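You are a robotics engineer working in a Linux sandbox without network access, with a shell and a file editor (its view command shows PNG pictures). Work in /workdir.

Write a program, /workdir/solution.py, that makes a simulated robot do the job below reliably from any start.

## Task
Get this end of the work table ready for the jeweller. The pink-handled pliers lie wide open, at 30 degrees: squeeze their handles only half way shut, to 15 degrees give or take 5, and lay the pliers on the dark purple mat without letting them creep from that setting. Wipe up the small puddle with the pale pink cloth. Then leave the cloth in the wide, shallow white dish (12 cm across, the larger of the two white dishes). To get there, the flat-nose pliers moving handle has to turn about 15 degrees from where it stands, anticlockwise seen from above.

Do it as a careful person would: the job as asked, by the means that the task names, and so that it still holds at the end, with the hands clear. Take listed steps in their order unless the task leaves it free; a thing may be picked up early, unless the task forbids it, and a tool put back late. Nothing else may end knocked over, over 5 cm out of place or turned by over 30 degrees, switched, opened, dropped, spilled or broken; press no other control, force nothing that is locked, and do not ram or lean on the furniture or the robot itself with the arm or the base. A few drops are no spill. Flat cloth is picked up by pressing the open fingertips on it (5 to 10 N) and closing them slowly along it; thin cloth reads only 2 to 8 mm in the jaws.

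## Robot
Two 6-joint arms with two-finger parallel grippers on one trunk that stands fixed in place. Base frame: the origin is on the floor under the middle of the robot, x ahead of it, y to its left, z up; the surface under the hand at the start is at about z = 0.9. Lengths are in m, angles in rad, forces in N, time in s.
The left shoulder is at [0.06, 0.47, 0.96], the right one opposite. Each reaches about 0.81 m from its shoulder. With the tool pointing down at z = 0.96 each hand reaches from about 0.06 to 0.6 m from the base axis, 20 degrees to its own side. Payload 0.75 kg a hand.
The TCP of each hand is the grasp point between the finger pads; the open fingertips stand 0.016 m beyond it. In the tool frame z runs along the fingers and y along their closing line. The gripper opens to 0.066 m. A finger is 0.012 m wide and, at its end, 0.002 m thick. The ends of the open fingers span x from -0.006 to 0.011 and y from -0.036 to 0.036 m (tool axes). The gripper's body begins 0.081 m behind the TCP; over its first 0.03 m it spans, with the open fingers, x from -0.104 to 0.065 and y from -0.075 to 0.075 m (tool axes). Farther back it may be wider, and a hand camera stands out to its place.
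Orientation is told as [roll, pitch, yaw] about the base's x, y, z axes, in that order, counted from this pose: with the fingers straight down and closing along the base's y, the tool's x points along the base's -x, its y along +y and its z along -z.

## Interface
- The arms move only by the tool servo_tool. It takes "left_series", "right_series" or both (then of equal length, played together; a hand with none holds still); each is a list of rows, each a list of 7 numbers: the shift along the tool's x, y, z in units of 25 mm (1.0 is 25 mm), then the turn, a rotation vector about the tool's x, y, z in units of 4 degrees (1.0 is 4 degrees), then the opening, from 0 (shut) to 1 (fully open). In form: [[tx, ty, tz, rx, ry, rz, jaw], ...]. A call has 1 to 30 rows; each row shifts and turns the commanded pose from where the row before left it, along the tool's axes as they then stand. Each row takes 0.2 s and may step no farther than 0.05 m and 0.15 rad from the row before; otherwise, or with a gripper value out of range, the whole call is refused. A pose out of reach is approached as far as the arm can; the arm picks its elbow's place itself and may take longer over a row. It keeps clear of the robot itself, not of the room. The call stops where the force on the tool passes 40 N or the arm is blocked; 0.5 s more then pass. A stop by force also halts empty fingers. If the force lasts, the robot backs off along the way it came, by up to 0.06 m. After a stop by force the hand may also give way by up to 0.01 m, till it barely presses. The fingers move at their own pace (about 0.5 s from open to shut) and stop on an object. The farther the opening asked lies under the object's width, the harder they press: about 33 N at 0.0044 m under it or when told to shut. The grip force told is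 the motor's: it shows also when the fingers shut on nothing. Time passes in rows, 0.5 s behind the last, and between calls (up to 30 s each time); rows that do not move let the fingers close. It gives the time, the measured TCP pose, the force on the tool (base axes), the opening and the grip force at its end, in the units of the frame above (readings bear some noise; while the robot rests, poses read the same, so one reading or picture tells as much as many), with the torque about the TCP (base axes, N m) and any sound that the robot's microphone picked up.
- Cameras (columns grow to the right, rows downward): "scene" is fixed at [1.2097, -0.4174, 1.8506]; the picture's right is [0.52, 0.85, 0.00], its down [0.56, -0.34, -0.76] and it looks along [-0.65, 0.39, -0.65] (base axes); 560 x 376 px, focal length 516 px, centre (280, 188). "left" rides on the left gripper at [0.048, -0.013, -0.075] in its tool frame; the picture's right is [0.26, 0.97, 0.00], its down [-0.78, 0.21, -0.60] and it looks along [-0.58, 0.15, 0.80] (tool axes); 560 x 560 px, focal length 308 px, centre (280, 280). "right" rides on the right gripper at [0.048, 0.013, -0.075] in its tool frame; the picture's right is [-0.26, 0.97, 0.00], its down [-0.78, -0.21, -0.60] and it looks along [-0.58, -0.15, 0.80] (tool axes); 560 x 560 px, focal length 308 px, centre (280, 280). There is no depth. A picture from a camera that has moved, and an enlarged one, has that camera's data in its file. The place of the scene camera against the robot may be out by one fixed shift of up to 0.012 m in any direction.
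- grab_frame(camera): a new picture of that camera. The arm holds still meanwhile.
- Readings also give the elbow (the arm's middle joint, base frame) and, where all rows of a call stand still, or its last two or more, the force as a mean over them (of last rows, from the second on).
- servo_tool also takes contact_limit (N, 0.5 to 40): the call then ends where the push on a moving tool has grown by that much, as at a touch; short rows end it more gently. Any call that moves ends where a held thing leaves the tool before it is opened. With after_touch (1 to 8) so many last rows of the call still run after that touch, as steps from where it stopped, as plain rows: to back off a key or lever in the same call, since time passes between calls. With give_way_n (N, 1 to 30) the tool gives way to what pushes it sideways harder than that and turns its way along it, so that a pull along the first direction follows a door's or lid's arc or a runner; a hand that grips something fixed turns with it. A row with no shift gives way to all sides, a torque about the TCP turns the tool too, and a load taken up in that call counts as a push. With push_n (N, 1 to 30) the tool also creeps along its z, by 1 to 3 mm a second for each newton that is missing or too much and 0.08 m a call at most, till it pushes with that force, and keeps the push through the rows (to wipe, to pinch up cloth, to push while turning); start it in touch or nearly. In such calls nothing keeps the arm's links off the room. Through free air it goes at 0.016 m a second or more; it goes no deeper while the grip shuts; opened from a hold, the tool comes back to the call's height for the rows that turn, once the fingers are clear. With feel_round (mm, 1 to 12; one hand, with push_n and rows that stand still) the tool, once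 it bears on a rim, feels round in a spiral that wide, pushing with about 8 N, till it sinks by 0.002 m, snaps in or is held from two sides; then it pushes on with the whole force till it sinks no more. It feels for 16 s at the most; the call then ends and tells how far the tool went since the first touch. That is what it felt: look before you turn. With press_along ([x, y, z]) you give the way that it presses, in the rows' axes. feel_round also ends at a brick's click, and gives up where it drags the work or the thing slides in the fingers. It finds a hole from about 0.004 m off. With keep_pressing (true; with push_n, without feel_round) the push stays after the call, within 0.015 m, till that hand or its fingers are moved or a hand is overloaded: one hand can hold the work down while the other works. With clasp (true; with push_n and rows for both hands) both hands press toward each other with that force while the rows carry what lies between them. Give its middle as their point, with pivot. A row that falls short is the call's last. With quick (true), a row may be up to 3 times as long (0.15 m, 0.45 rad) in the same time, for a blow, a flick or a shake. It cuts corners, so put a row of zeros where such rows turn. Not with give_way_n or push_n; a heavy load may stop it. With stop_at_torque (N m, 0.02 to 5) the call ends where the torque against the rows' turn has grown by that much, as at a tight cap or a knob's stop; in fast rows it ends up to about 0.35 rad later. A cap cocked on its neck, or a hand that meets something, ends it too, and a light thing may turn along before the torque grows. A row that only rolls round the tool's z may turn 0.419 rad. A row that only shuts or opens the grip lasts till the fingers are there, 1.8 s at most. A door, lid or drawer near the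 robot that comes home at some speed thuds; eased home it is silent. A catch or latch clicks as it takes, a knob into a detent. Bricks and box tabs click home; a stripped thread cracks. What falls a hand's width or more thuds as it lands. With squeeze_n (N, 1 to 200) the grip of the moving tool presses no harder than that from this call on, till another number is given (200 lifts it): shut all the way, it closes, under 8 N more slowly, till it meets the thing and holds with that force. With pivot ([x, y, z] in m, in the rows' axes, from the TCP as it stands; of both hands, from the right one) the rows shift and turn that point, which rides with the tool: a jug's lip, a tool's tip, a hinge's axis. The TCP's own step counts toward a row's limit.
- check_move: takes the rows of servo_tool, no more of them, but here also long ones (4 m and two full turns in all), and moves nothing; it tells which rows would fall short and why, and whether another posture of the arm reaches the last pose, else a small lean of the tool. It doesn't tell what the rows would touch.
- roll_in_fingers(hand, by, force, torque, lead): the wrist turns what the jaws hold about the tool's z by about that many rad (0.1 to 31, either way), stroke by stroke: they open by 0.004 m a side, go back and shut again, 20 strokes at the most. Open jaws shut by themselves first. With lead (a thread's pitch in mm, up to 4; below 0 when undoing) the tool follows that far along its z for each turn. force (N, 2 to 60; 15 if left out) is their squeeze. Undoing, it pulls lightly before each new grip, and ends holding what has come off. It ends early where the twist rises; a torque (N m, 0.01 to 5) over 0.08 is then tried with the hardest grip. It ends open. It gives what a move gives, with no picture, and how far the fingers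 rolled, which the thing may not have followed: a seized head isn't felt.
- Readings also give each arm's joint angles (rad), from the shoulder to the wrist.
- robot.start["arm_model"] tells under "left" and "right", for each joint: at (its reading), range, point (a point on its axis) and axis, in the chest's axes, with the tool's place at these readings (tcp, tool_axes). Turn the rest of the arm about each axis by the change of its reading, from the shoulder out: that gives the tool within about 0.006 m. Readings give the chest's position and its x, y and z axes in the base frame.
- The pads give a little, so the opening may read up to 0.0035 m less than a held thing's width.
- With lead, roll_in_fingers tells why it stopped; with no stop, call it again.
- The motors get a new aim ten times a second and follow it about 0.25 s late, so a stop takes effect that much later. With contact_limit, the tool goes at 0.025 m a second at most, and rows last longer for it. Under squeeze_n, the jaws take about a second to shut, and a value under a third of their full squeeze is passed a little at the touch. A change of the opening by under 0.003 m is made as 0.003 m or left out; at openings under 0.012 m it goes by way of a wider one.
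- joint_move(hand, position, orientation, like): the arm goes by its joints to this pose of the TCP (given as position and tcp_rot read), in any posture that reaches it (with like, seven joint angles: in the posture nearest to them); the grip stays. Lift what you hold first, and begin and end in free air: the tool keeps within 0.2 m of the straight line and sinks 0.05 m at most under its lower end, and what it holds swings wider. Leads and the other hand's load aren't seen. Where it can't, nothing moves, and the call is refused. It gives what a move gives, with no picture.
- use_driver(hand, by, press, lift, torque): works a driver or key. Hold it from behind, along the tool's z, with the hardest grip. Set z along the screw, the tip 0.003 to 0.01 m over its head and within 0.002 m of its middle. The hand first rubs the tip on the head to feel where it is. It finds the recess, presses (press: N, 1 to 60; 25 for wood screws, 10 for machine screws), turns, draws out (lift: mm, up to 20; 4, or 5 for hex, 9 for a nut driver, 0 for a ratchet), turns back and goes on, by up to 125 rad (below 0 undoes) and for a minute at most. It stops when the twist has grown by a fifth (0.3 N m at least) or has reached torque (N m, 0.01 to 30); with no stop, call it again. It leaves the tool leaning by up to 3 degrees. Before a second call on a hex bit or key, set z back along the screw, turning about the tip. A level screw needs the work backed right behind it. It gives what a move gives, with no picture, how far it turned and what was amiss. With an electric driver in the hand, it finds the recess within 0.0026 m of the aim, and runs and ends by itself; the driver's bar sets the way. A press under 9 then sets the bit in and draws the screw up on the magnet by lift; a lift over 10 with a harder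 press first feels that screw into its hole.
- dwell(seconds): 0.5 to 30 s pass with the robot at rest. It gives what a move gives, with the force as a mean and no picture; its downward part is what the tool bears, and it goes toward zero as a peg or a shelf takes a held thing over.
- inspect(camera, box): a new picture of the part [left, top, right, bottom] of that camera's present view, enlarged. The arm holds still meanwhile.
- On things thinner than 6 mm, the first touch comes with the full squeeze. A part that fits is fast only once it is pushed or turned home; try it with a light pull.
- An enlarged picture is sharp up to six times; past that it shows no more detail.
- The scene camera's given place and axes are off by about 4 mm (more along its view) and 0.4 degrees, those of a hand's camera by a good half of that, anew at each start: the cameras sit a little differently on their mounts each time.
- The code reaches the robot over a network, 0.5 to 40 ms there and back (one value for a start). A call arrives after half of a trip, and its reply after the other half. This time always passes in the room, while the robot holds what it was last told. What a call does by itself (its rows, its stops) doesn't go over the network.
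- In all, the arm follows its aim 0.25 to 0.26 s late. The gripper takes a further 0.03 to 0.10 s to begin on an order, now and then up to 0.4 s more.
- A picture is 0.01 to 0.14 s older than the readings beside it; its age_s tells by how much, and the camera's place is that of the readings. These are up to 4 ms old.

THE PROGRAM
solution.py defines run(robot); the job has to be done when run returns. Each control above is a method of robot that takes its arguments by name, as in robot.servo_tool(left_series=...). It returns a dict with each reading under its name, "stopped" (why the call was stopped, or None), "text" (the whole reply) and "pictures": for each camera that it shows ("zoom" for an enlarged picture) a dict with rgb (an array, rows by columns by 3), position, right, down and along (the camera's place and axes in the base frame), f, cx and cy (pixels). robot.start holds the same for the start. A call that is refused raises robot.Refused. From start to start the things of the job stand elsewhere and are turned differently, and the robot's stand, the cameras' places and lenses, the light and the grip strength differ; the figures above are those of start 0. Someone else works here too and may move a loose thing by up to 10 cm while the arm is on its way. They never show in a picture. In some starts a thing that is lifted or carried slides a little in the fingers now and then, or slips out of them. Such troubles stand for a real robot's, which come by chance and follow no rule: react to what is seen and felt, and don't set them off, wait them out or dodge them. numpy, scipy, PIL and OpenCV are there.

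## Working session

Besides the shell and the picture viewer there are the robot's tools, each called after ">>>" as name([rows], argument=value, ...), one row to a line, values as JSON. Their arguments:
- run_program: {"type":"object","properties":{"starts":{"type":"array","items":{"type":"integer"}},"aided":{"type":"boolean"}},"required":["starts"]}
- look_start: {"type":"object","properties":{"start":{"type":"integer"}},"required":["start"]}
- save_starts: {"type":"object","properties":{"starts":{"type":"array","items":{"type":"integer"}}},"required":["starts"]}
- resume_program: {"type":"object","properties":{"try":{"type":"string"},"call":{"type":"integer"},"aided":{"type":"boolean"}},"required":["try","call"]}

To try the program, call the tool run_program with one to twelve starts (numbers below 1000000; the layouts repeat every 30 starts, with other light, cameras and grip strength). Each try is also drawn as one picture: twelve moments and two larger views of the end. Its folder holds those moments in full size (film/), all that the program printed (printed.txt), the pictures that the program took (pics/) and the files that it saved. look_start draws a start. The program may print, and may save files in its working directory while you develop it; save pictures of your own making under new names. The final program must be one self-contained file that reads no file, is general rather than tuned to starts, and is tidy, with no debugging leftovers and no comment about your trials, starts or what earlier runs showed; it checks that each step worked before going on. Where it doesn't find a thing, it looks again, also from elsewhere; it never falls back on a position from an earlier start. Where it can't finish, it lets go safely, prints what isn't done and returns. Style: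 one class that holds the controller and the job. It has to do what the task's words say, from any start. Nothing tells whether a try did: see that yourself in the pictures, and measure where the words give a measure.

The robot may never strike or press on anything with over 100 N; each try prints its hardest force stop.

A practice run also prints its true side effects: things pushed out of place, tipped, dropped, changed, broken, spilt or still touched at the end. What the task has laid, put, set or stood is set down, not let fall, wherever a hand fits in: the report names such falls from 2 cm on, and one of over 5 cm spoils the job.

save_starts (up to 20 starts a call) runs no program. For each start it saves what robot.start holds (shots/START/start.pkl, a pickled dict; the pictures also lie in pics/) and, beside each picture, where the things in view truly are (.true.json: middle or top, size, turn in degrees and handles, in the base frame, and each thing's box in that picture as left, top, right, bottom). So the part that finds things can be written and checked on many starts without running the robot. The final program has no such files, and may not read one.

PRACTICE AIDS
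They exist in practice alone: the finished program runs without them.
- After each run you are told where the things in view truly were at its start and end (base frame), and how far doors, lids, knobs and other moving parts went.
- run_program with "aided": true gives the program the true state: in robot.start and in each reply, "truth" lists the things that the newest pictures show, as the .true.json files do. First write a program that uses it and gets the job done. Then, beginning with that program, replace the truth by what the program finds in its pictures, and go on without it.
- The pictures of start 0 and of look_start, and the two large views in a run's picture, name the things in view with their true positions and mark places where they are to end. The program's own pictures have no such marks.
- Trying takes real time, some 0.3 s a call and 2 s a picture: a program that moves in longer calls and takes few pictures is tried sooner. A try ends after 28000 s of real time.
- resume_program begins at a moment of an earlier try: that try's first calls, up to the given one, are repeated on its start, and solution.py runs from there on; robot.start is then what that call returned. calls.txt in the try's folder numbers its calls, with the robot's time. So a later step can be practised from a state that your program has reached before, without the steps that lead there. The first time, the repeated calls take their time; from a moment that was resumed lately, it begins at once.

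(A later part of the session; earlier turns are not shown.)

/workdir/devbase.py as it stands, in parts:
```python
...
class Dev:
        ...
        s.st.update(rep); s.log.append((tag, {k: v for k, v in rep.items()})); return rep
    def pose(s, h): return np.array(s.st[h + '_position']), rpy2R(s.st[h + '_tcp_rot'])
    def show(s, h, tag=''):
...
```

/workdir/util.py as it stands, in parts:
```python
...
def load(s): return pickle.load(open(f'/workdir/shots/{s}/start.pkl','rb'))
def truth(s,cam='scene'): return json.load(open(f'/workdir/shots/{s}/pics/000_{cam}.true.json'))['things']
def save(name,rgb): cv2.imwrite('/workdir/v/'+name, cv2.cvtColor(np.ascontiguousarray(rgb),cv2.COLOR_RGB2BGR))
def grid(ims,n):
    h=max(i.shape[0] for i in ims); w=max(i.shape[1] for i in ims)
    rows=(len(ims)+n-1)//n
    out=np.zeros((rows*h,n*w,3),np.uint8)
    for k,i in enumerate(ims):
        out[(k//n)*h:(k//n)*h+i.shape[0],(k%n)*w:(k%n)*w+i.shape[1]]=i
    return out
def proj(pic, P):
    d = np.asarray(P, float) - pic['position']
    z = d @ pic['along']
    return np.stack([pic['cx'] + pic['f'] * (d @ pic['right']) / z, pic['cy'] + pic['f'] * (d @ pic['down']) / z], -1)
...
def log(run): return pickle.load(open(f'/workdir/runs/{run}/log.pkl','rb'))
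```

>>> run_program(starts=[5,20], aided=true)

```text
start 5: the program ran to its end; ended at 36 s after 38 calls; force stops 0; side effects: none; picture: runs/004_start5/film.png
truly, at the start (base frame, m): flat-nose pliers moving handle middle [0.532, -0.159, 0.905], turned to 30.0 degrees (shut 0.0, open 30.0); flat-nose pliers middle [0.491, -0.164, 0.905], turned -90.0 degrees; bead mat top [0.345, -0.273, 0.904], turned 176.0 degrees; polishing cloth middle [0.388, 0.007, 0.901], its own corners [[0.461, 0.085, 0.902], [0.314, 0.079, 0.902], [0.316, -0.068, 0.901], [0.463, -0.061, 0.901]], 100% lying open; drip dish top [0.612, 0.122, 0.904], turned -82.0 degrees; plain ring middle [0.42, 0.13, 0.903], turned -180.0 degrees; plain ring middle [0.47, 0.13, 0.903], turned -180.0 degrees; bead mat middle [0.345, -0.273, 0.902], turned 176.0 degrees; ring reducing press ram middle [0.47, 0.31, 1.037], slid to -0.0 (shut 0.0, open 0.046); ring reducing press lever middle [0.5, 0.284, 1.203], turned to -0.0 degrees (shut 0.0, open 65.0); drip dish middle [0.612, 0.122, 0.911], turned -82.0 degrees; glass bead middle [0.571, 0.323, 0.909], turned 161.0 degrees; glass bead middle [0.57, 0.339, 0.909], turned -178.0 degrees; glass bead middle [0.589, 0.322, 0.909], turned 176.0 degrees
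truly, at the end (base frame, m): flat-nose pliers moving handle middle [0.532, -0.159, 0.905], turned to 30.0 degrees (shut 0.0, open 30.0); flat-nose pliers middle [0.491, -0.164, 0.905], turned -90.0 degrees; bead mat top [0.345, -0.273, 0.904], turned 176.0 degrees; polishing cloth middle [0.388, 0.007, 0.901], its own corners [[0.461, 0.085, 0.902], [0.314, 0.079, 0.902], [0.316, -0.068, 0.901], [0.463, -0.061, 0.901]], 100% lying open; drip dish top [0.612, 0.122, 0.904], turned -82.0 degrees; plain ring middle [0.42, 0.13, 0.903], turned -180.0 degrees; plain ring middle [0.47, 0.13, 0.903], turned -180.0 degrees; bead mat middle [0.345, -0.273, 0.902], turned 176.0 degrees; ring reducing press ram middle [0.47, 0.31, 1.037], slid to -0.0 (shut 0.0, open 0.046); drip dish middle [0.612, 0.122, 0.911], turned -82.0 degrees; ring reducing press lever middle [0.5, 0.284, 1.203], turned to -0.0 degrees (shut 0.0, open 65.0); glass bead middle [0.571, 0.323, 0.909], turned 161.0 degrees; glass bead middle [0.589, 0.322, 0.909], turned 176.0 degrees; glass bead middle [0.57, 0.339, 0.909], turned -178.0 degrees; glass bead middle [0.59, 0.338, 0.909], turned 156.0 degrees; glass bead middle [0.571, 0.364, 0.909], turned 157.0 degrees
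truly, parts that move: flat-nose pliers moving handle turns from 0 (shut) to 30 (open) degrees: 30 at the start, 30 to 30 on the way, 30 at the end; ring reducing press ram slides from 0 (shut) to 46 (open) mm: -0 at the start, -0 to -0 on the way, -0 at the end; ring reducing press lever turns from 0 (shut) to 65 (open) degrees: -0 at the start, -0 to -0 on the way, -0 at the end
move           t=1.6 p=[0.3957, -0.1963, 1.0828] r=[-0.003, 0.004, 0.003] F=[-13.5, -9.4, -7.4] w=0.0659 g=0.0 stop=None
move           t=3.0 p=[0.4822, -0.1905, 1.0203] r=[0.096, -0.139, -0.009] F=[-14.1, -8.3, -4.9] w=0.0659 g=0.1 stop=None
move           t=4.0 p=[0.4829, -0.191, 0.9704] r=[0.01, -0.012, -0.002] F=[-18.1, -11.5, -5.4] w=0.0659 g=0.3 stop=None
move           t=6.7 p=[0.4793, -0.1935, 1.0154] r=[0.007, 0.005, 1.215] F=[-17.1, -10.8, -8.4] w=0.0659 g=0.1 stop=None
move           t=9.4 p=[0.4814, -0.1938, 1.0187] r=[0.002, 0.004, 2.442] F=[-3.0, -2.8, -1.2] w=0.0659 g=0.0 stop=None
move           t=14.2 p=[0.4801, -0.1923, 1.0224] r=[-0.004, -0.002, 0.014] F=[-6.5, -5.1, -3.6] w=0.0659 g=0.0 stop=None
move           t=17.7 p=[0.48, -0.1906, 1.0171] r=[-0.002, 0.003, -1.567] F=[7.5, 5.1, 4.7] w=0.0659 g=0.1 stop=None
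move           t=19.2 p=[0.3638, -0.2138, 1.0152] r=[-0.012, -0.007, -1.574] F=[12.5, 9.4, 4.3] w=0.0659 g=0.0 stop=None
move           t=23.1 p=[0.3573, -0.2115, 1.0201] r=[0.0, -0.002, -0.015] F=[12.8, 9.3, 3.0] w=0.0321 g=0.0 stop=None
move           t=24.0 p=[0.3599, -0.2122, 0.9833] r=[0.014, -0.021, 0.005] F=[0.6, 2.1, 5.0] w=0.0 g=24.2 stop=None
move           t=26.2 p=[0.3987, -0.0274, 1.0121] r=[0.045, -0.331, 0.773] F=[-11.1, -16.2, -5.6] w=0.0659 g=0.1 stop=None
move           t=28.7 p=[0.3044, -0.287, 1.0961] r=[0.005, -0.003, 0.019] F=[9.2, 7.4, 5.0] w=0.0659 g=0.1 stop=None
move           t=29.9 p=[0.3618, 0.036, 1.0587] r=[-0.188, -0.134, 0.023] F=[14.6, -21.5, 8.4] w=0.0659 g=0.1 stop=None
move           t=32.0 p=[0.3893, 0.0081, 1.022] r=[-0.035, -0.389, -0.867] F=[-2.3, 3.2, 3.0] w=0.0659 g=0.1 stop=None
move           t=33.2 p=[0.3915, 0.0066, 0.962] r=[-0.03, -0.358, -0.869] F=[1.7, -0.4, 5.6] w=0.0659 g=0.1 stop=None
move           t=34.3 p=[0.436, -0.0315, 0.9935] r=[-0.044, -0.677, -0.855] F=[-11.3, 14.1, -2.1] w=0.0659 g=0.0 stop=None
move           t=36.0 p=[0.3363, 0.063, 1.0012] r=[0.011, 0.023, -0.874] F=[3.9, -4.7, -5.3] w=0.0659 g=0.0 stop=None

start 20: the program ran to its end; ended at 36 s after 38 calls; force stops 0; side effects: none; picture: runs/004_start20/film.png
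truly, at the start (base frame, m): flat-nose pliers moving handle middle [0.532, -0.159, 0.905], turned to 30.0 degrees (shut 0.0, open 30.0); flat-nose pliers middle [0.491, -0.164, 0.905], turned -90.0 degrees; bead mat top [0.339, -0.229, 0.904], turned -5.0 degrees; polishing cloth middle [0.388, 0.007, 0.901], its own corners [[0.461, 0.085, 0.902], [0.314, 0.079, 0.902], [0.316, -0.068, 0.901], [0.463, -0.061, 0.901]], 100% lying open; drip dish top [0.596, 0.129, 0.904], turned 97.0 degrees; bead mat middle [0.339, -0.229, 0.902], turned -5.0 degrees; plain ring middle [0.42, 0.13, 0.903], turned -180.0 degrees; plain ring middle [0.47, 0.13, 0.903], turned -180.0 degrees; ring reducing press ram middle [0.47, 0.31, 1.037], slid to -0.0 (shut 0.0, open 0.046); ring reducing press lever middle [0.5, 0.284, 1.203], turned to -0.0 degrees (shut 0.0, open 65.0); drip dish middle [0.596, 0.129, 0.911], turned 97.0 degrees
truly, at the end (base frame, m): flat-nose pliers moving handle middle [0.532, -0.159, 0.905], turned to 30.0 degrees (shut 0.0, open 30.0); flat-nose pliers middle [0.491, -0.164, 0.905], turned -90.0 degrees; bead mat top [0.339, -0.229, 0.904], turned -5.0 degrees; polishing cloth middle [0.388, 0.007, 0.901], its own corners [[0.461, 0.085, 0.902], [0.314, 0.079, 0.902], [0.316, -0.068, 0.901], [0.463, -0.061, 0.901]], 100% lying open; drip dish top [0.596, 0.129, 0.904], turned 97.0 degrees; plain ring middle [0.42, 0.13, 0.903], turned -180.0 degrees; plain ring middle [0.47, 0.13, 0.903], turned -180.0 degrees; bead mat middle [0.339, -0.229, 0.902], turned -5.0 degrees; drip dish middle [0.596, 0.129, 0.911], turned 97.0 degrees; ring reducing press ram middle [0.47, 0.31, 1.037], slid to -0.0 (shut 0.0, open 0.046); ring reducing press lever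 middle [0.5, 0.284, 1.203], turned to -0.0 degrees (shut 0.0, open 65.0); bead sorting tray middle [0.605, 0.38, 0.91], turned 180.0 degrees; chasing hammer middle [0.75, -0.019, 0.914], turned -176.0 degrees
truly, parts that move: flat-nose pliers moving handle turns from 0 (shut) to 30 (open) degrees: 30 at the start, 30 to 30 on the way, 30 at the end; ring reducing press ram slides from 0 (shut) to 46 (open) mm: -0 at the start, -0 to -0 on the way, -0 at the end; ring reducing press lever turns from 0 (shut) to 65 (open) degrees: -0 at the start, -0 to -0 on the way, -0 at the end
move           t=1.5 p=[0.3976, -0.1923, 1.085] r=[0.003, -0.002, 0.0] F=[-14.3, -10.6, -9.7] w=0.0661 g=0.1 stop=None
move           t=2.8 p=[0.4783, -0.1924, 1.0235] r=[0.103, -0.146, -0.014] F=[0.8, 1.5, 6.0] w=0.0661 g=0.0 stop=None
move           t=3.8 p=[0.4803, -0.1937, 0.9664] r=[0.0, -0.002, 0.003] F=[-17.9, -11.0, -5.3] w=0.0661 g=0.0 stop=None
move           t=6.5 p=[0.4827, -0.1944, 1.0154] r=[0.007, 0.005, 1.218] F=[-16.5, -10.8, -9.0] w=0.0661 g=0.1 stop=None
move           t=9.3 p=[0.4813, -0.1931, 1.017] r=[0.012, 0.002, 2.444] F=[-3.6, -3.2, -0.6] w=0.0661 g=0.0 stop=None
move           t=14.0 p=[0.4806, -0.1921, 1.0119] r=[-0.006, 0.01, 0.012] F=[12.8, 8.0, 3.3] w=0.0661 g=0.0 stop=None
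move           t=17.4 p=[0.4801, -0.1928, 1.0138] r=[-0.012, -0.007, -1.571] F=[4.3, 2.7, -6.3] w=0.0661 g=0.2 stop=None
move           t=18.9 p=[0.3637, -0.2118, 1.0236] r=[0.007, 0.003, -1.579] F=[13.6, 9.6, 4.3] w=0.0661 g=0.0 stop=None
move           t=22.8 p=[0.3556, -0.2127, 1.0202] r=[0.005, -0.008, -0.006] F=[13.2, 11.4, 3.3] w=0.0319 g=0.2 stop=None
move           t=23.8 p=[0.3579, -0.2111, 0.9846] r=[0.019, -0.026, 0.005] F=[0.1, 1.2, 5.8] w=0.0 g=25.4 stop=None
move           t=25.8 p=[0.4052, -0.0246, 1.0148] r=[0.047, -0.335, 0.768] F=[-13.4, -17.9, -6.2] w=0.0658 g=0.0 stop=None
move           t=28.6 p=[0.3046, -0.2916, 1.0933] r=[-0.005, 0.011, 0.023] F=[10.8, 9.1, 4.7] w=0.0658 g=0.2 stop=None
move           t=29.7 p=[0.3599, 0.0327, 1.0586] r=[-0.192, -0.135, 0.024] F=[15.5, -23.8, 9.0] w=0.0661 g=0.0 stop=None
move           t=31.8 p=[0.3908, 0.0112, 1.0247] r=[-0.033, -0.393, -0.869] F=[1.8, -1.7, 7.7] w=0.0661 g=0.1 stop=None
move           t=33.0 p=[0.3914, 0.0077, 0.9592] r=[-0.028, -0.344, -0.872] F=[0.8, -1.7, 5.7] w=0.0661 g=0.0 stop=None
move           t=34.1 p=[0.4361, -0.0319, 0.9918] r=[-0.045, -0.676, -0.853] F=[-12.3, 16.1, -1.6] w=0.0661 g=0.0 stop=None
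move           t=35.9 p=[0.3382, 0.0648, 1.0003] r=[0.007, 0.017, -0.876] F=[1.9, -0.5, -8.3] w=0.0661 g=0.1 stop=None
```

```bash
cd /workdir; python3 -c "
from util import *
L=log('004_start5')
ims=[]
for tag,r in L[1:]:
    for c,p in r['pictures'].items():
        if c!='scene':
            im=cv2.resize(p['rgb'],None,fx=0.55,fy=0.55,interpolation=cv2.INTER_AREA); cv2.putText(im,str(len(ims)),(5,20),0,0.7,(255,0,0),2); ims.append(im)
save('a.png',grid(ims,5))
"
```

```text
(no output)
```

View /workdir/v/a.png

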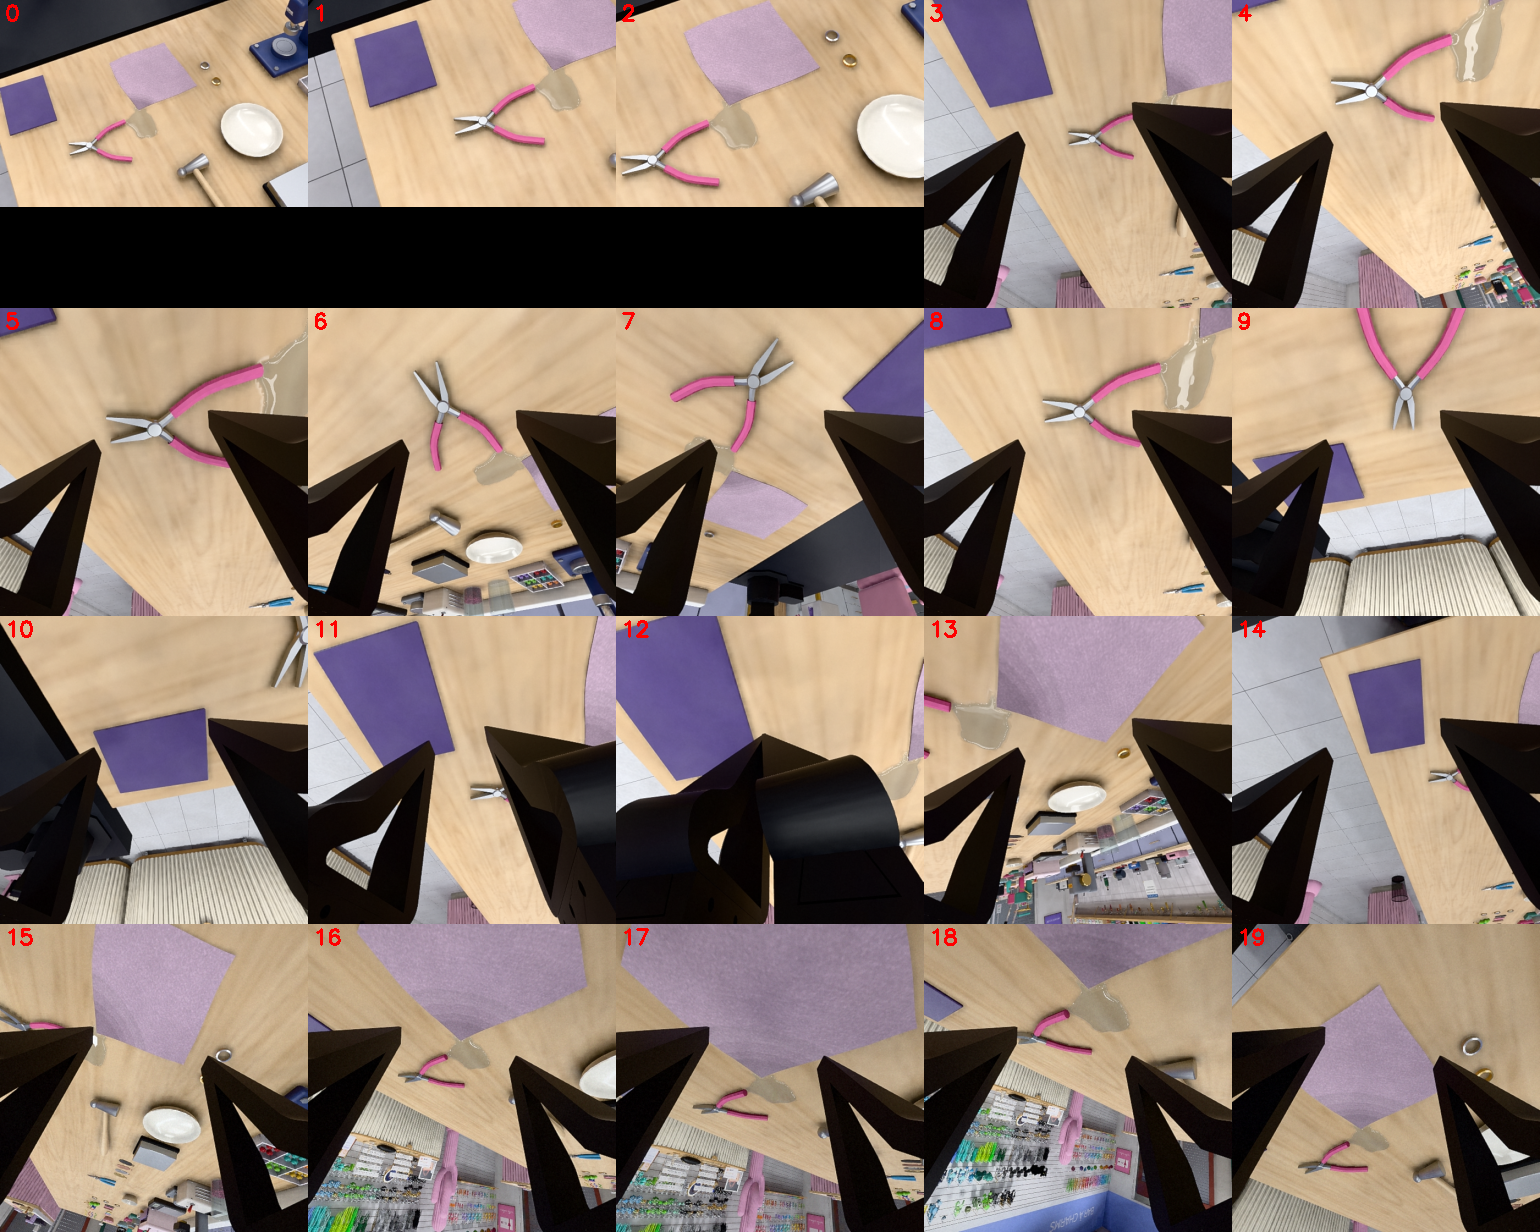

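```bash
cd /workdir; cat > reg.py <<'E'
import numpy as np, cv2
from scipy.spatial.transform import Rotation as Rot
from util import proj
ZT=0.9
X0,X1,Y0,Y1=0.22,0.85,-0.48,0.42
def gridpts(res):
    xs=np.arange(X0,X1,res); ys=np.arange(Y0,Y1,res)
    X,Y=np.meshgrid(xs,ys,indexing='ij')
    return np.stack([X,Y,np.full_like(X,ZT)],-1)
def ortho(pic,P,res):
    d=P-pic['position']; z=d@pic['along']
    q=(proj(pic,P)-0.5).astype(np.float32)
    h,w=pic['rgb'].shape[:2]
    ok=(z>0.02)&(q[...,0]>1)&(q[...,0]<w-2)&(q[...,1]>1)&(q[...,1]<h-2)
    q[~ok]=-5
    img=cv2.GaussianBlur(pic['rgb'].astype(np.float32),(0,0),0.8)
    dark=cv2.dilate((img.max(2)<75).astype(np.uint8),np.ones((9,9),np.uint8))
    o=cv2.remap(img,q[...,0],q[...,1],cv2.INTER_LINEAR)
    ok&=cv2.remap(dark,q[...,0],q[...,1],cv2.INTER_NEAREST)==0
    r=np.linalg.norm(d,axis=-1)
    ok&=(-d[...,2]/r>0.33)
    return o,ok
def nblur(a,m,s):
    m=m.astype(np.float32)
    w=cv2.GaussianBlur(m,(0,0),s)+1e-6
    return cv2.GaussianBlur(a*m[...,None],(0,0),s).reshape(a.shape)/w[...,None]
def feat(o,ok,s):
    l=np.log(o+8)
    f=np.stack([l.mean(2),2*(l[...,0]-l[...,2]),2*(l[...,1]-(l[...,0]+l[...,2])/2)],-1)
    b=nblur(f,ok,s)-nblur(f,ok,3*s)
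    e=np.sqrt(nblur((b**2).sum(2,keepdims=True),ok,4*s)+0.006**2)
    return b/e*ok[...,None]
def moved(pic,x):
    R=Rot.from_rotvec(x[:3]).as_matrix(); p=dict(pic)
    for k in ('right','down','along'): p[k]=R@pic[k]
    p['position']=pic['position']+x[3:]
    return p
def makemap(pics,res):
    P=gridpts(res); O=np.zeros(P.shape,np.float32); OK=np.zeros(P.shape[:2],bool)
    for p in pics:
        o,ok=ortho(p,P,res); O[ok]=o[ok]; OK|=ok
    return P,O,OK
def register(pic,maps,verbose=False):
    cur=dict(pic)
    # coarse shift
    res=0.004; P,O,OK=maps[res]
    o,ok=ortho(cur,P,res); a=feat(o,ok,1.5); b=feat(O,OK,1.5)
    n=13; bp=cv2.copyMakeBorder(b,n,n,n,n,cv2.BORDER_CONSTANT)
    sc=cv2.matchTemplate(bp,a,cv2.TM_CCORR); i,j=np.unravel_index(sc.argmax(),sc.shape)
    cur=moved(cur,np.array([0,0,0,(i-n)*res,(j-n)*res,0]))
    for res,s,its in ((0.004,1.5,8),(0.002,1.5,8),(0.001,1.5,5)):
        P,O,OK=maps[res]; b=feat(O,OK,s)
        gb=np.gradient(b,res,axis=(0,1))
        for it in range(its):
            o,ok=ortho(cur,P,res); a=feat(o,ok,s); ga=np.gradient(a,res,axis=(0,1))
            m=cv2.erode((ok&OK).astype(np.uint8),np.ones((7,7),np.uint8))>0
            ncc=nblur((a*b).sum(2,keepdims=True),m,5*s)[...,0]/np.sqrt(nblur((a*a).sum(2,keepdims=True),m,5*s)*nblur((b*b).sum(2,keepdims=True),m,5*s)+1e-6)[...,0]
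            d=P[m]-cur['position']; r=np.linalg.norm(d,axis=1)
            w=np.clip(ncc[m],0,1)**2*(-d[:,2]/r)**4
            # how a seen point slides on the plane as the camera turns and shifts
            Jp=np.concatenate([np.stack([np.cross(e,d) for e in np.eye(3)],-1),np.broadcast_to(np.eye(3),(len(d),3,3))],-1)
            Jp=Jp[:,:2]-(d[:,:2]/d[:,2:])[...,None]*Jp[:,2:]
            gx=(ga[0][m]+gb[0][m])/2; gy=(ga[1][m]+gb[1][m])/2
            J=gx[...,None]*Jp[:,None,0]+gy[...,None]*Jp[:,None,1]
            e=a[m]-b[m]
            H=np.einsum('nci,ncj->ij',J*w[:,None,None],J); g=np.einsum('nci,nc->i',J*w[:,None,None],e)
            x=np.linalg.solve(H+np.diag([1,1,1,30,30,30])*1e3,g)
            cur=moved(cur,x)
    q=float((a[m]*b[m]).sum()/np.sqrt((a[m]**2).sum()*(b[m]**2).sum()))
    return cur,q,(o,ok,a,b,m)
E
cat > t1.py <<'E'
import sys,time
from util import *; from reg import *
np.set_printoptions(precision=1,suppress=True,linewidth=200)
L=log(sys.argv[1])
pics=[L[0][1]['pictures']['scene']]+[r['pictures']['zoom'] for t,r in L if t=='zoom']
maps={r:makemap(pics,r) for r in (0.004,0.002,0.001)}
ims=[]
for tag,r in L[1:]:
    for c,p in r['pictures'].items():
        if c in('left','right'):
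            t=time.time(); cur,q,(o,ok,a,b,m)=register(p,maps)
            A=np.stack([p[k] for k in('right','down','along')],1); B=np.stack([cur[k] for k in('right','down','along')],1)
            dR=B@np.linalg.inv(A); tcp=np.array(r[c+'_position'])
            dt=cur['position']+dR@(tcp-p['position'])-tcp
            sh=np.array([0.06,0.47 if c=='left' else -0.47]); rad=np.arctan2(*(tcp[:2]-sh)[::-1]); Q=Rot.from_euler('z',-rad).as_matrix()
            print(f'{tag:42s} q={q:.2f} rot(radial,tang,z)',np.degrees(Q@Rot.from_matrix(dR).as_rotvec()),'dtcp',dt*1000,f'{time.time()-t:.1f}s')
            v=np.stack([a[...,0],b[...,0],b[...,0]],-1)*50+128; ims.append(cv2.resize(np.clip(v,0,255).astype(np.uint8),None,fx=.42,fy=.42,interpolation=cv2.INTER_AREA))
save('a.png',grid(ims,4))
E
python3 t1.py 004_start20; python3 t1.py 004_start5
```

```text
Traceback (most recent call last):
  File "/workdir/t1.py", line 13, in <module>
    dR=B@np.linalg.inv(A); tcp=np.array(r[c+'_position'])
                                        ~^^^^^^^^^^^^^^^
KeyError: 'right_position'
Traceback (most recent call last):
  File "/workdir/t1.py", line 13, in <module>
    dR=B@np.linalg.inv(A); tcp=np.array(r[c+'_position'])
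                                        ~^^^^^^^^^^^^^^^
KeyError: 'right_position'
```

```bash
cd /workdir; sed -i 's/^for tag,r in L\[1:\]:/st={}\nfor tag,r in L[1:]:\n    st.update(r)/; s/tcp=np.array(r\[/tcp=np.array(st[/' t1.py; python3 t1.py 004_start20; python3 t1.py 004_start5
```

```text
right [ 0.4   -0.193  1.08 ] 0 0.0         q=0.75 rot(radial,tang,z) [-2.2 -3.6  0.7] dtcp [ 2.9 14.7 -5. ] 7.2s
right [ 0.48  -0.193  1.02 ] 0 10          q=0.76 rot(radial,tang,z) [-2.  -3.6  1.2] dtcp [ 3.  11.3  0.3] 6.6s
right [ 0.48  -0.193  0.97 ] 0 0           q=0.76 rot(radial,tang,z) [-2.  -4.1  1.4] dtcp [ 3.4 11.4 -0.7] 6.4s
right [ 0.48  -0.193  1.02 ] 70 0          q=0.61 rot(radial,tang,z) [-1.9 -3.5  0.5] dtcp [ 0.  13.1 -4.2] 6.6s
right [ 0.48  -0.193  1.02 ] 140 0         q=0.76 rot(radial,tang,z) [-1.9 -3.4  0.7] dtcp [-1.6 10.2 -4.6] 5.9s
right [ 0.48  -0.193  1.02 ] 0 0           q=0.76 rot(radial,tang,z) [-1.9 -3.7  1.3] dtcp [ 3.8 11.2 -3.6] 6.0s
right [ 0.48  -0.193  1.02 ] -90 0         q=0.76 rot(radial,tang,z) [-2.5 -3.4  1.1] dtcp [ 3.6  7.3 -4.7] 5.4s
right [ 0.36  -0.213  1.02 ] -90 0         q=0.74 rot(radial,tang,z) [-3.3 -2.9  0.9] dtcp [ 5.9 12.6 -5.5] 6.0s
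right [ 0.36  -0.213  1.02 ] 0 0           q=0.70 rot(radial,tang,z) [-2.7 -3.1  1.1] dtcp [ 4.8 16.5 -4.1] 6.8s
right [ 0.36  -0.213  0.97 ] 0 0           q=0.71 rot(radial,tang,z) [-3.1 -4.1  0.9] dtcp [ 2.8 16.6 -1.9] 5.4s
right [ 0.4   -0.023  1.02 ] 45 20         q=0.59 rot(radial,tang,z) [-2.1 -3.4  1. ] dtcp [-1.1 15.8  1.6] 6.2s
right [ 0.3   -0.293  1.1  ] 0 0           q=0.77 rot(radial,tang,z) [-2.4 -3.7  1.1] dtcp [ 6.8 17.7 -3.4] 5.8s
left [0.36  0.037 1.07 ] 0 15              q=0.61 rot(radial,tang,z) [-0.8 -1.9  2.6] dtcp [ 2.4 -4.3 -1.8] 7.9s
left [0.39  0.007 1.   ] -50 20            q=0.71 rot(radial,tang,z) [-1.5 -1.9  2.7] dtcp [ 2.2 -7.5  1.8] 6.6s
left [0.39  0.007 0.96 ] -50 20            q=0.63 rot(radial,tang,z) [-1.5 -2.7  2.3] dtcp [ 2.8 -7.8  2.6] 5.4s
left [ 0.44  -0.033  1.   ] -50 40         q=0.74 rot(radial,tang,z) [-1.8 -1.7  2.1] dtcp [-0.8 -7.3  3.3] 5.8s
left [0.33  0.067 1.02 ] -50 0             q=0.68 rot(radial,tang,z) [ 0.2 -2.6  2.7] dtcp [  3.4 -10.2  -4.2] 7.3s
right [ 0.4   -0.193  1.08 ] 0 0.0         q=0.74 rot(radial,tang,z) [ 1.3 -1.7 -0.4] dtcp [ 0.  16.4 -0.1] 6.2s
right [ 0.48  -0.193  1.02 ] 0 10          q=0.72 rot(radial,tang,z) [ 1.  -2.3 -0.4] dtcp [-0.4 14.7  1.1] 5.4s
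right [ 0.48  -0.193  0.97 ] 0 0           q=0.72 rot(radial,tang,z) [-0.1 -1.9 -0.4] dtcp [ 0.4 15.8 -2.8] 5.3s
right [ 0.48  -0.193  1.02 ] 70 0          q=0.60 rot(radial,tang,z) [ 1.7 -1.7 -0.5] dtcp [ 1.2 14.  -0.7] 6.0s
right [ 0.48  -0.193  1.02 ] 140 0         q=0.79 rot(radial,tang,z) [ 1.8 -2.3 -0.9] dtcp [-1.3 12.2 -1.2] 6.7s
right [ 0.48  -0.193  1.02 ] 0 0           q=0.72 rot(radial,tang,z) [ 1.1 -1.8 -0.2] dtcp [ 1.4 15.3 -0.6] 5.4s
right [ 0.48  -0.193  1.02 ] -90 0         q=0.63 rot(radial,tang,z) [ 0.8 -2.1 -0.1] dtcp [ 0.5 13.9 -0.5] 6.1s
right [ 0.36  -0.213  1.02 ] -90 0         q=0.59 rot(radial,tang,z) [ 1.9 -2.3 -0.9] dtcp [ 0.9 13.3 -1. ] 5.3s
right [ 0.36  -0.213  1.02 ] 0 0           q=0.79 rot(radial,tang,z) [ 1.6 -2.2 -1. ] dtcp [-0.4 15.7 -1.3] 5.5s
right [ 0.36  -0.213  0.97 ] 0 0           q=0.74 rot(radial,tang,z) [ 2.3 -2.  -1.4] dtcp [ 0.9 15.2 -1. ] 5.4s
right [ 0.4   -0.023  1.02 ] 45 20         q=0.64 rot(radial,tang,z) [ 1.6 -1.8 -0.6] dtcp [ 0.5 16.8  1.8] 6.1s
right [ 0.3   -0.293  1.1  ] 0 0           q=0.74 rot(radial,tang,z) [ 1.5 -1.9 -0.5] dtcp [-1.7 16.4  0.2] 6.0s
left [0.36  0.037 1.07 ] 0 15              q=0.60 rot(radial,tang,z) [-0.2  0.3  1.5] dtcp [ 2.4 18.2 -1.6] 6.7s
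left [0.39  0.007 1.   ] -50 20            q=0.63 rot(radial,tang,z) [-0.8  0.4  1.3] dtcp [ 5.8 16.6 -2.1] 5.5s
left [0.39  0.007 0.96 ] -50 20            q=0.63 rot(radial,tang,z) [-0.6  0.3  1.2] dtcp [ 5.3 16.3 -3. ] 5.2s
left [ 0.44  -0.033  1.   ] -50 40         q=0.66 rot(radial,tang,z) [-1.   0.7  0.8] dtcp [ 5.1 14.  -2.8] 5.8s
left [0.33  0.067 1.02 ] -50 0             q=0.65 rot(radial,tang,z) [0.1 0.6 1.6] dtcp [ 5.5 17.5 -1.5] 6.6s
```

```bash
cd /workdir; cat > t2.py <<'E'
from util import *
SH={'L':np.array([0.06,0.47,0.96]),'R':np.array([0.06,-0.47,0.96])}
def need(h,p,dirv=None,D=0.588):
    v=p[:2]-SH[h][:2]; r=v/np.linalg.norm(v)
    if dirv is None: dirv=r
    if dirv@r<0: dirv=-dirv
    for l in range(0,70):
        a=np.radians(l); z=np.array([*(dirv*np.sin(a)),-np.cos(a)])
        if np.linalg.norm(p-0.1997*z-SH[h])<=D: return l
    return 99
for s in range(30):
    d={}
    for c in ('scene','left','right'):
      for o in truth(s,c):
        d[o['name']]=o
    piv=np.array(d['flat-nose pliers moving handle']['pivot']); hd=np.radians(d['flat-nose pliers']['yaw']+165); u=np.array([np.cos(hd),np.sin(hd)])
    p=np.array([*(piv[:2]+0.015*u),0.917])
    cl=np.array(d['polishing cloth']['centre']); cl[2]=0.917
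    pud=cl+[0.105,-0.085,0]
    di=np.array(d['drip dish'].get('centre',d['drip dish'].get('top'))); di[2]=0.94
    di2=di.copy(); di2[2]=1.05
    print(s,'hd',round(np.degrees(hd)),'sq R',need('R',p,u),'(free',need('R',p),') L',need('L',p,u),'| cloth R',need('R',cl),'L',need('L',cl),'| pud R',need('R',pud),'L',need('L',pud),'| dish R',need('R',di),'L',need('L',di),need('L',di2), d['flat-nose pliers']['size'],d['bead mat']['size'])
E
python3 t2.py; python3 -c "
from util import *
L=log('004_start5')
P=[p for t,r in L[1:] for c,p in r['pictures'].items() if c=='right']
ims=[]
for k in (6,8,9):
    im=P[k]['rgb'][140:400,100:460].astype(np.float32); im=(255*(im/255)**0.45).astype(np.uint8); ims.append(cv2.resize(im,None,fx=2,fy=2,interpolation=cv2.INTER_CUBIC))
save('a.png',grid(ims,2))
"
```

```text
0 hd 128 sq R 99 (free 10 ) L 35 | cloth R 27 L 0 | pud R 25 L 16 | dish R 99 L 11 24 [0.132, 0.033, 0.01] [0.13, 0.1, 0.004]
1 hd 39 sq R 1 (free 1 ) L 99 | cloth R 12 L 9 | pud R 16 L 49 | dish R 99 L 21 33 [0.132, 0.033, 0.01] [0.13, 0.1, 0.004]
2 hd 87 sq R 13 (free 9 ) L 99 | cloth R 27 L 0 | pud R 25 L 16 | dish R 99 L 7 20 [0.132, 0.033, 0.01] [0.13, 0.1, 0.004]
3 hd 103 sq R 0 (free 0 ) L 99 | cloth R 4 L 1 | pud R 5 L 38 | dish R 99 L 15 27 [0.132, 0.033, 0.01] [0.13, 0.1, 0.004]
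4 hd 46 sq R 0 (free 0 ) L 99 | cloth R 0 L 13 | pud R 0 L 52 | dish R 99 L 15 27 [0.132, 0.033, 0.01] [0.13, 0.1, 0.004]
5 hd 75 sq R 0 (free 0 ) L 99 | cloth R 4 L 1 | pud R 5 L 38 | dish R 99 L 26 37 [0.132, 0.033, 0.01] [0.13, 0.1, 0.004]
6 hd 142 sq R 0 (free 0 ) L 99 | cloth R 4 L 1 | pud R 5 L 38 | dish R 99 L 26 38 [0.132, 0.033, 0.01] [0.13, 0.1, 0.004]
7 hd 144 sq R 0 (free 0 ) L 99 | cloth R 0 L 12 | pud R 0 L 52 | dish R 61 L 17 29 [0.132, 0.033, 0.01] [0.13, 0.1, 0.004]
8 hd 110 sq R 0 (free 0 ) L 99 | cloth R 4 L 1 | pud R 5 L 38 | dish R 99 L 5 17 [0.132, 0.033, 0.01] [0.13, 0.1, 0.004]
9 hd 48 sq R 6 (free 6 ) L 99 | cloth R 12 L 9 | pud R 16 L 49 | dish R 99 L 28 39 [0.132, 0.033, 0.01] [0.13, 0.1, 0.004]
10 hd 75 sq R 0 (free 0 ) L 99 | cloth R 4 L 1 | pud R 5 L 38 | dish R 99 L 14 26 [0.132, 0.033, 0.01] [0.13, 0.1, 0.004]
11 hd 110 sq R 44 (free 14 ) L 46 | cloth R 27 L 0 | pud R 25 L 16 | dish R 99 L 2 15 [0.132, 0.033, 0.01] [0.13, 0.1, 0.004]
12 hd 22 sq R 0 (free 0 ) L 99 | cloth R 4 L 1 | pud R 5 L 38 | dish R 99 L 14 26 [0.132, 0.033, 0.01] [0.13, 0.1, 0.004]
13 hd 69 sq R 1 (free 1 ) L 99 | cloth R 16 L 0 | pud R 15 L 27 | dish R 99 L 16 28 [0.132, 0.033, 0.01] [0.13, 0.1, 0.004]
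14 hd 90 sq R 0 (free 0 ) L 99 | cloth R 4 L 1 | pud R 5 L 38 | dish R 99 L 20 31 [0.132, 0.033, 0.01] [0.13, 0.1, 0.004]
15 hd 75 sq R 10 (free 9 ) L 99 | cloth R 27 L 0 | pud R 25 L 16 | dish R 99 L 12 24 [0.132, 0.033, 0.01] [0.13, 0.1, 0.004]
16 hd 127 sq R 0 (free 0 ) L 99 | cloth R 2 L 20 | pud R 8 L 66 | dish R 99 L 28 39 [0.132, 0.033, 0.01] [0.13, 0.1, 0.004]
17 hd 75 sq R 10 (free 9 ) L 99 | cloth R 27 L 0 | pud R 25 L 16 | dish R 99 L 12 24 [0.132, 0.033, 0.01] [0.13, 0.1, 0.004]
18 hd 23 sq R 6 (free 5 ) L 99 | cloth R 23 L 0 | pud R 25 L 37 | dish R 99 L 27 38 [0.132, 0.033, 0.01] [0.13, 0.1, 0.004]
19 hd 75 sq R 10 (free 9 ) L 99 | cloth R 28 L 0 | pud R 25 L 16 | dish R 99 L 20 31 [0.132, 0.033, 0.01] [0.13, 0.1, 0.004]
20 hd 75 sq R 0 (free 0 ) L 99 | cloth R 4 L 1 | pud R 5 L 38 | dish R 99 L 21 33 [0.132, 0.033, 0.01] [0.13, 0.1, 0.004]
21 hd 48 sq R 8 (free 8 ) L 99 | cloth R 27 L 0 | pud R 25 L 16 | dish R 99 L 8 20 [0.132, 0.033, 0.01] [0.13, 0.1, 0.004]
22 hd 97 sq R 10 (free 6 ) L 42 | cloth R 28 L 0 | pud R 25 L 16 | dish R 99 L 6 19 [0.132, 0.033, 0.01] [0.13, 0.1, 0.004]
23 hd 75 sq R 0 (free 0 ) L 99 | cloth R 4 L 1 | pud R 5 L 38 | dish R 99 L 21 32 [0.132, 0.033, 0.01] [0.13, 0.1, 0.004]
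24 hd 75 sq R 0 (free 0 ) L 99 | cloth R 0 L 13 | pud R 0 L 52 | dish R 69 L 29 40 [0.132, 0.033, 0.01] [0.13, 0.1, 0.004]
25 hd 24 sq R 0 (free 0 ) L 99 | cloth R 15 L 0 | pud R 15 L 27 | dish R 99 L 13 25 [0.132, 0.033, 0.01] [0.13, 0.1, 0.004]
26 hd 66 sq R 0 (free 0 ) L 99 | cloth R 16 L 0 | pud R 15 L 27 | dish R 99 L 14 26 [0.132, 0.033, 0.01] [0.13, 0.1, 0.004]
27 hd 37 sq R 0 (free 0 ) L 99 | cloth R 4 L 1 | pud R 5 L 38 | dish R 99 L 16 28 [0.132, 0.033, 0.01] [0.13, 0.1, 0.004]
28 hd 89 sq R 0 (free 0 ) L 99 | cloth R 4 L 1 | pud R 5 L 38 | dish R 99 L 19 31 [0.132, 0.033, 0.01] [0.13, 0.1, 0.004]
29 hd 75 sq R 0 (free 0 ) L 99 | cloth R 0 L 12 | pud R 0 L 52 | dish R 56 L 21 33 [0.132, 0.033, 0.01] [0.13, 0.1, 0.004]
```

View /workdir/v/a.png

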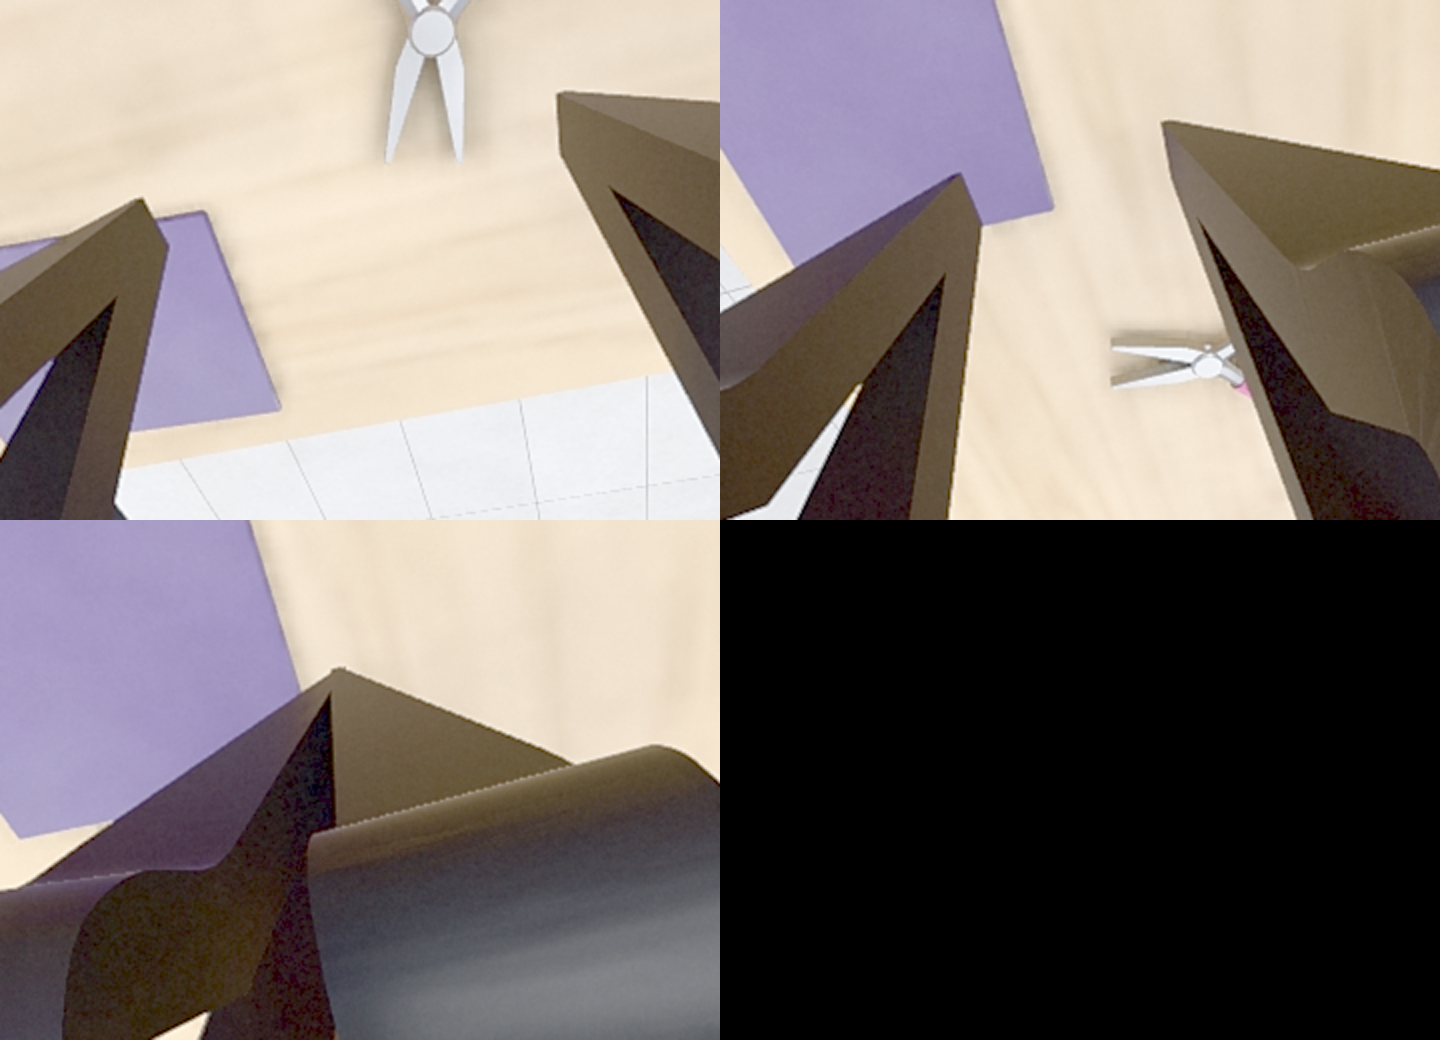

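```bash
cd /workdir; cat > t3.py <<'E'
from util import *
from scipy.spatial.transform import Rotation as Rot
np.set_printoptions(precision=4,suppress=True,linewidth=200)
R0=np.diag([-1.,1,-1])
for h in ('right','left'):
    acc=[];C=[]
    for s in range(30):
        st=load(s); p=st['pictures'][h]; R=Rot.from_euler('xyz',st[h+'_tcp_rot']).as_matrix()@R0; t=np.array(st[h+'_position'])
        C.append(np.r_[R.T@(p['position']-t),R.T@p['right'],R.T@p['down'],R.T@p['along'],p['f']])
        acc.append(p['rgb'].astype(float))
    C=np.array(C); print(h,C.mean(0),'\n',C.std(0))
    m=C.mean(0); cam=dict(position=m[:3],right=m[3:6],down=m[6:9],along=m[9:12],f=m[12],cx=280,cy=280)
    av=np.mean([(a.max(2)<80)*255. for a in acc],0)
    md=np.median(acc,0); md=(255*(md/255)**0.45)
    ims=[]
    for y in (-0.033,0.033):
        X,Z=np.meshgrid(np.arange(-0.03,0.03,0.0002),np.arange(-0.05,0.03,0.0002))
        q=(proj(cam,np.stack([X,np.full_like(X,y),Z],-1))-0.5).astype(np.float32)
        im=cv2.remap(md.astype(np.uint8),q[...,0],q[...,1],cv2.INTER_LINEAR)
        for k in range(0,400,50): cv2.line(im,(k,0),(k,400),(255,0,0) if k==150 else (0,160,255),1); cv2.line(im,(0,k),(300,k),(255,0,0) if k==250 else (0,160,255),1)
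        ims.append(im)
    ims.append(np.repeat(av[120:520,130:430,None],3,2).astype(np.uint8))
    save(h+'.png',grid(ims,3))
a=cv2.imread('v/right.png');b=cv2.imread('v/left.png');cv2.imwrite('v/a.png',np.vstack([a,b]))
E
python3 t3.py
```

```text
right [  0.0476   0.0126  -0.075   -0.2562   0.9666   0.0001  -0.7757  -0.2056  -0.5967  -0.5768  -0.1529   0.8025 307.8   ] 
 [0.0003 0.0003 0.0001 0.0011 0.0003 0.0014 0.0009 0.0013 0.0011 0.0013 0.001  0.0009 0.    ]
left [  0.0477  -0.0126  -0.0763   0.2558   0.9667   0.0002  -0.7757   0.2054  -0.5967  -0.5769   0.1525   0.8025 307.8   ] 
 [0.0002 0.0001 0.0002 0.0009 0.0002 0.0012 0.0007 0.001  0.001  0.001  0.0011 0.0008 0.    ]
```

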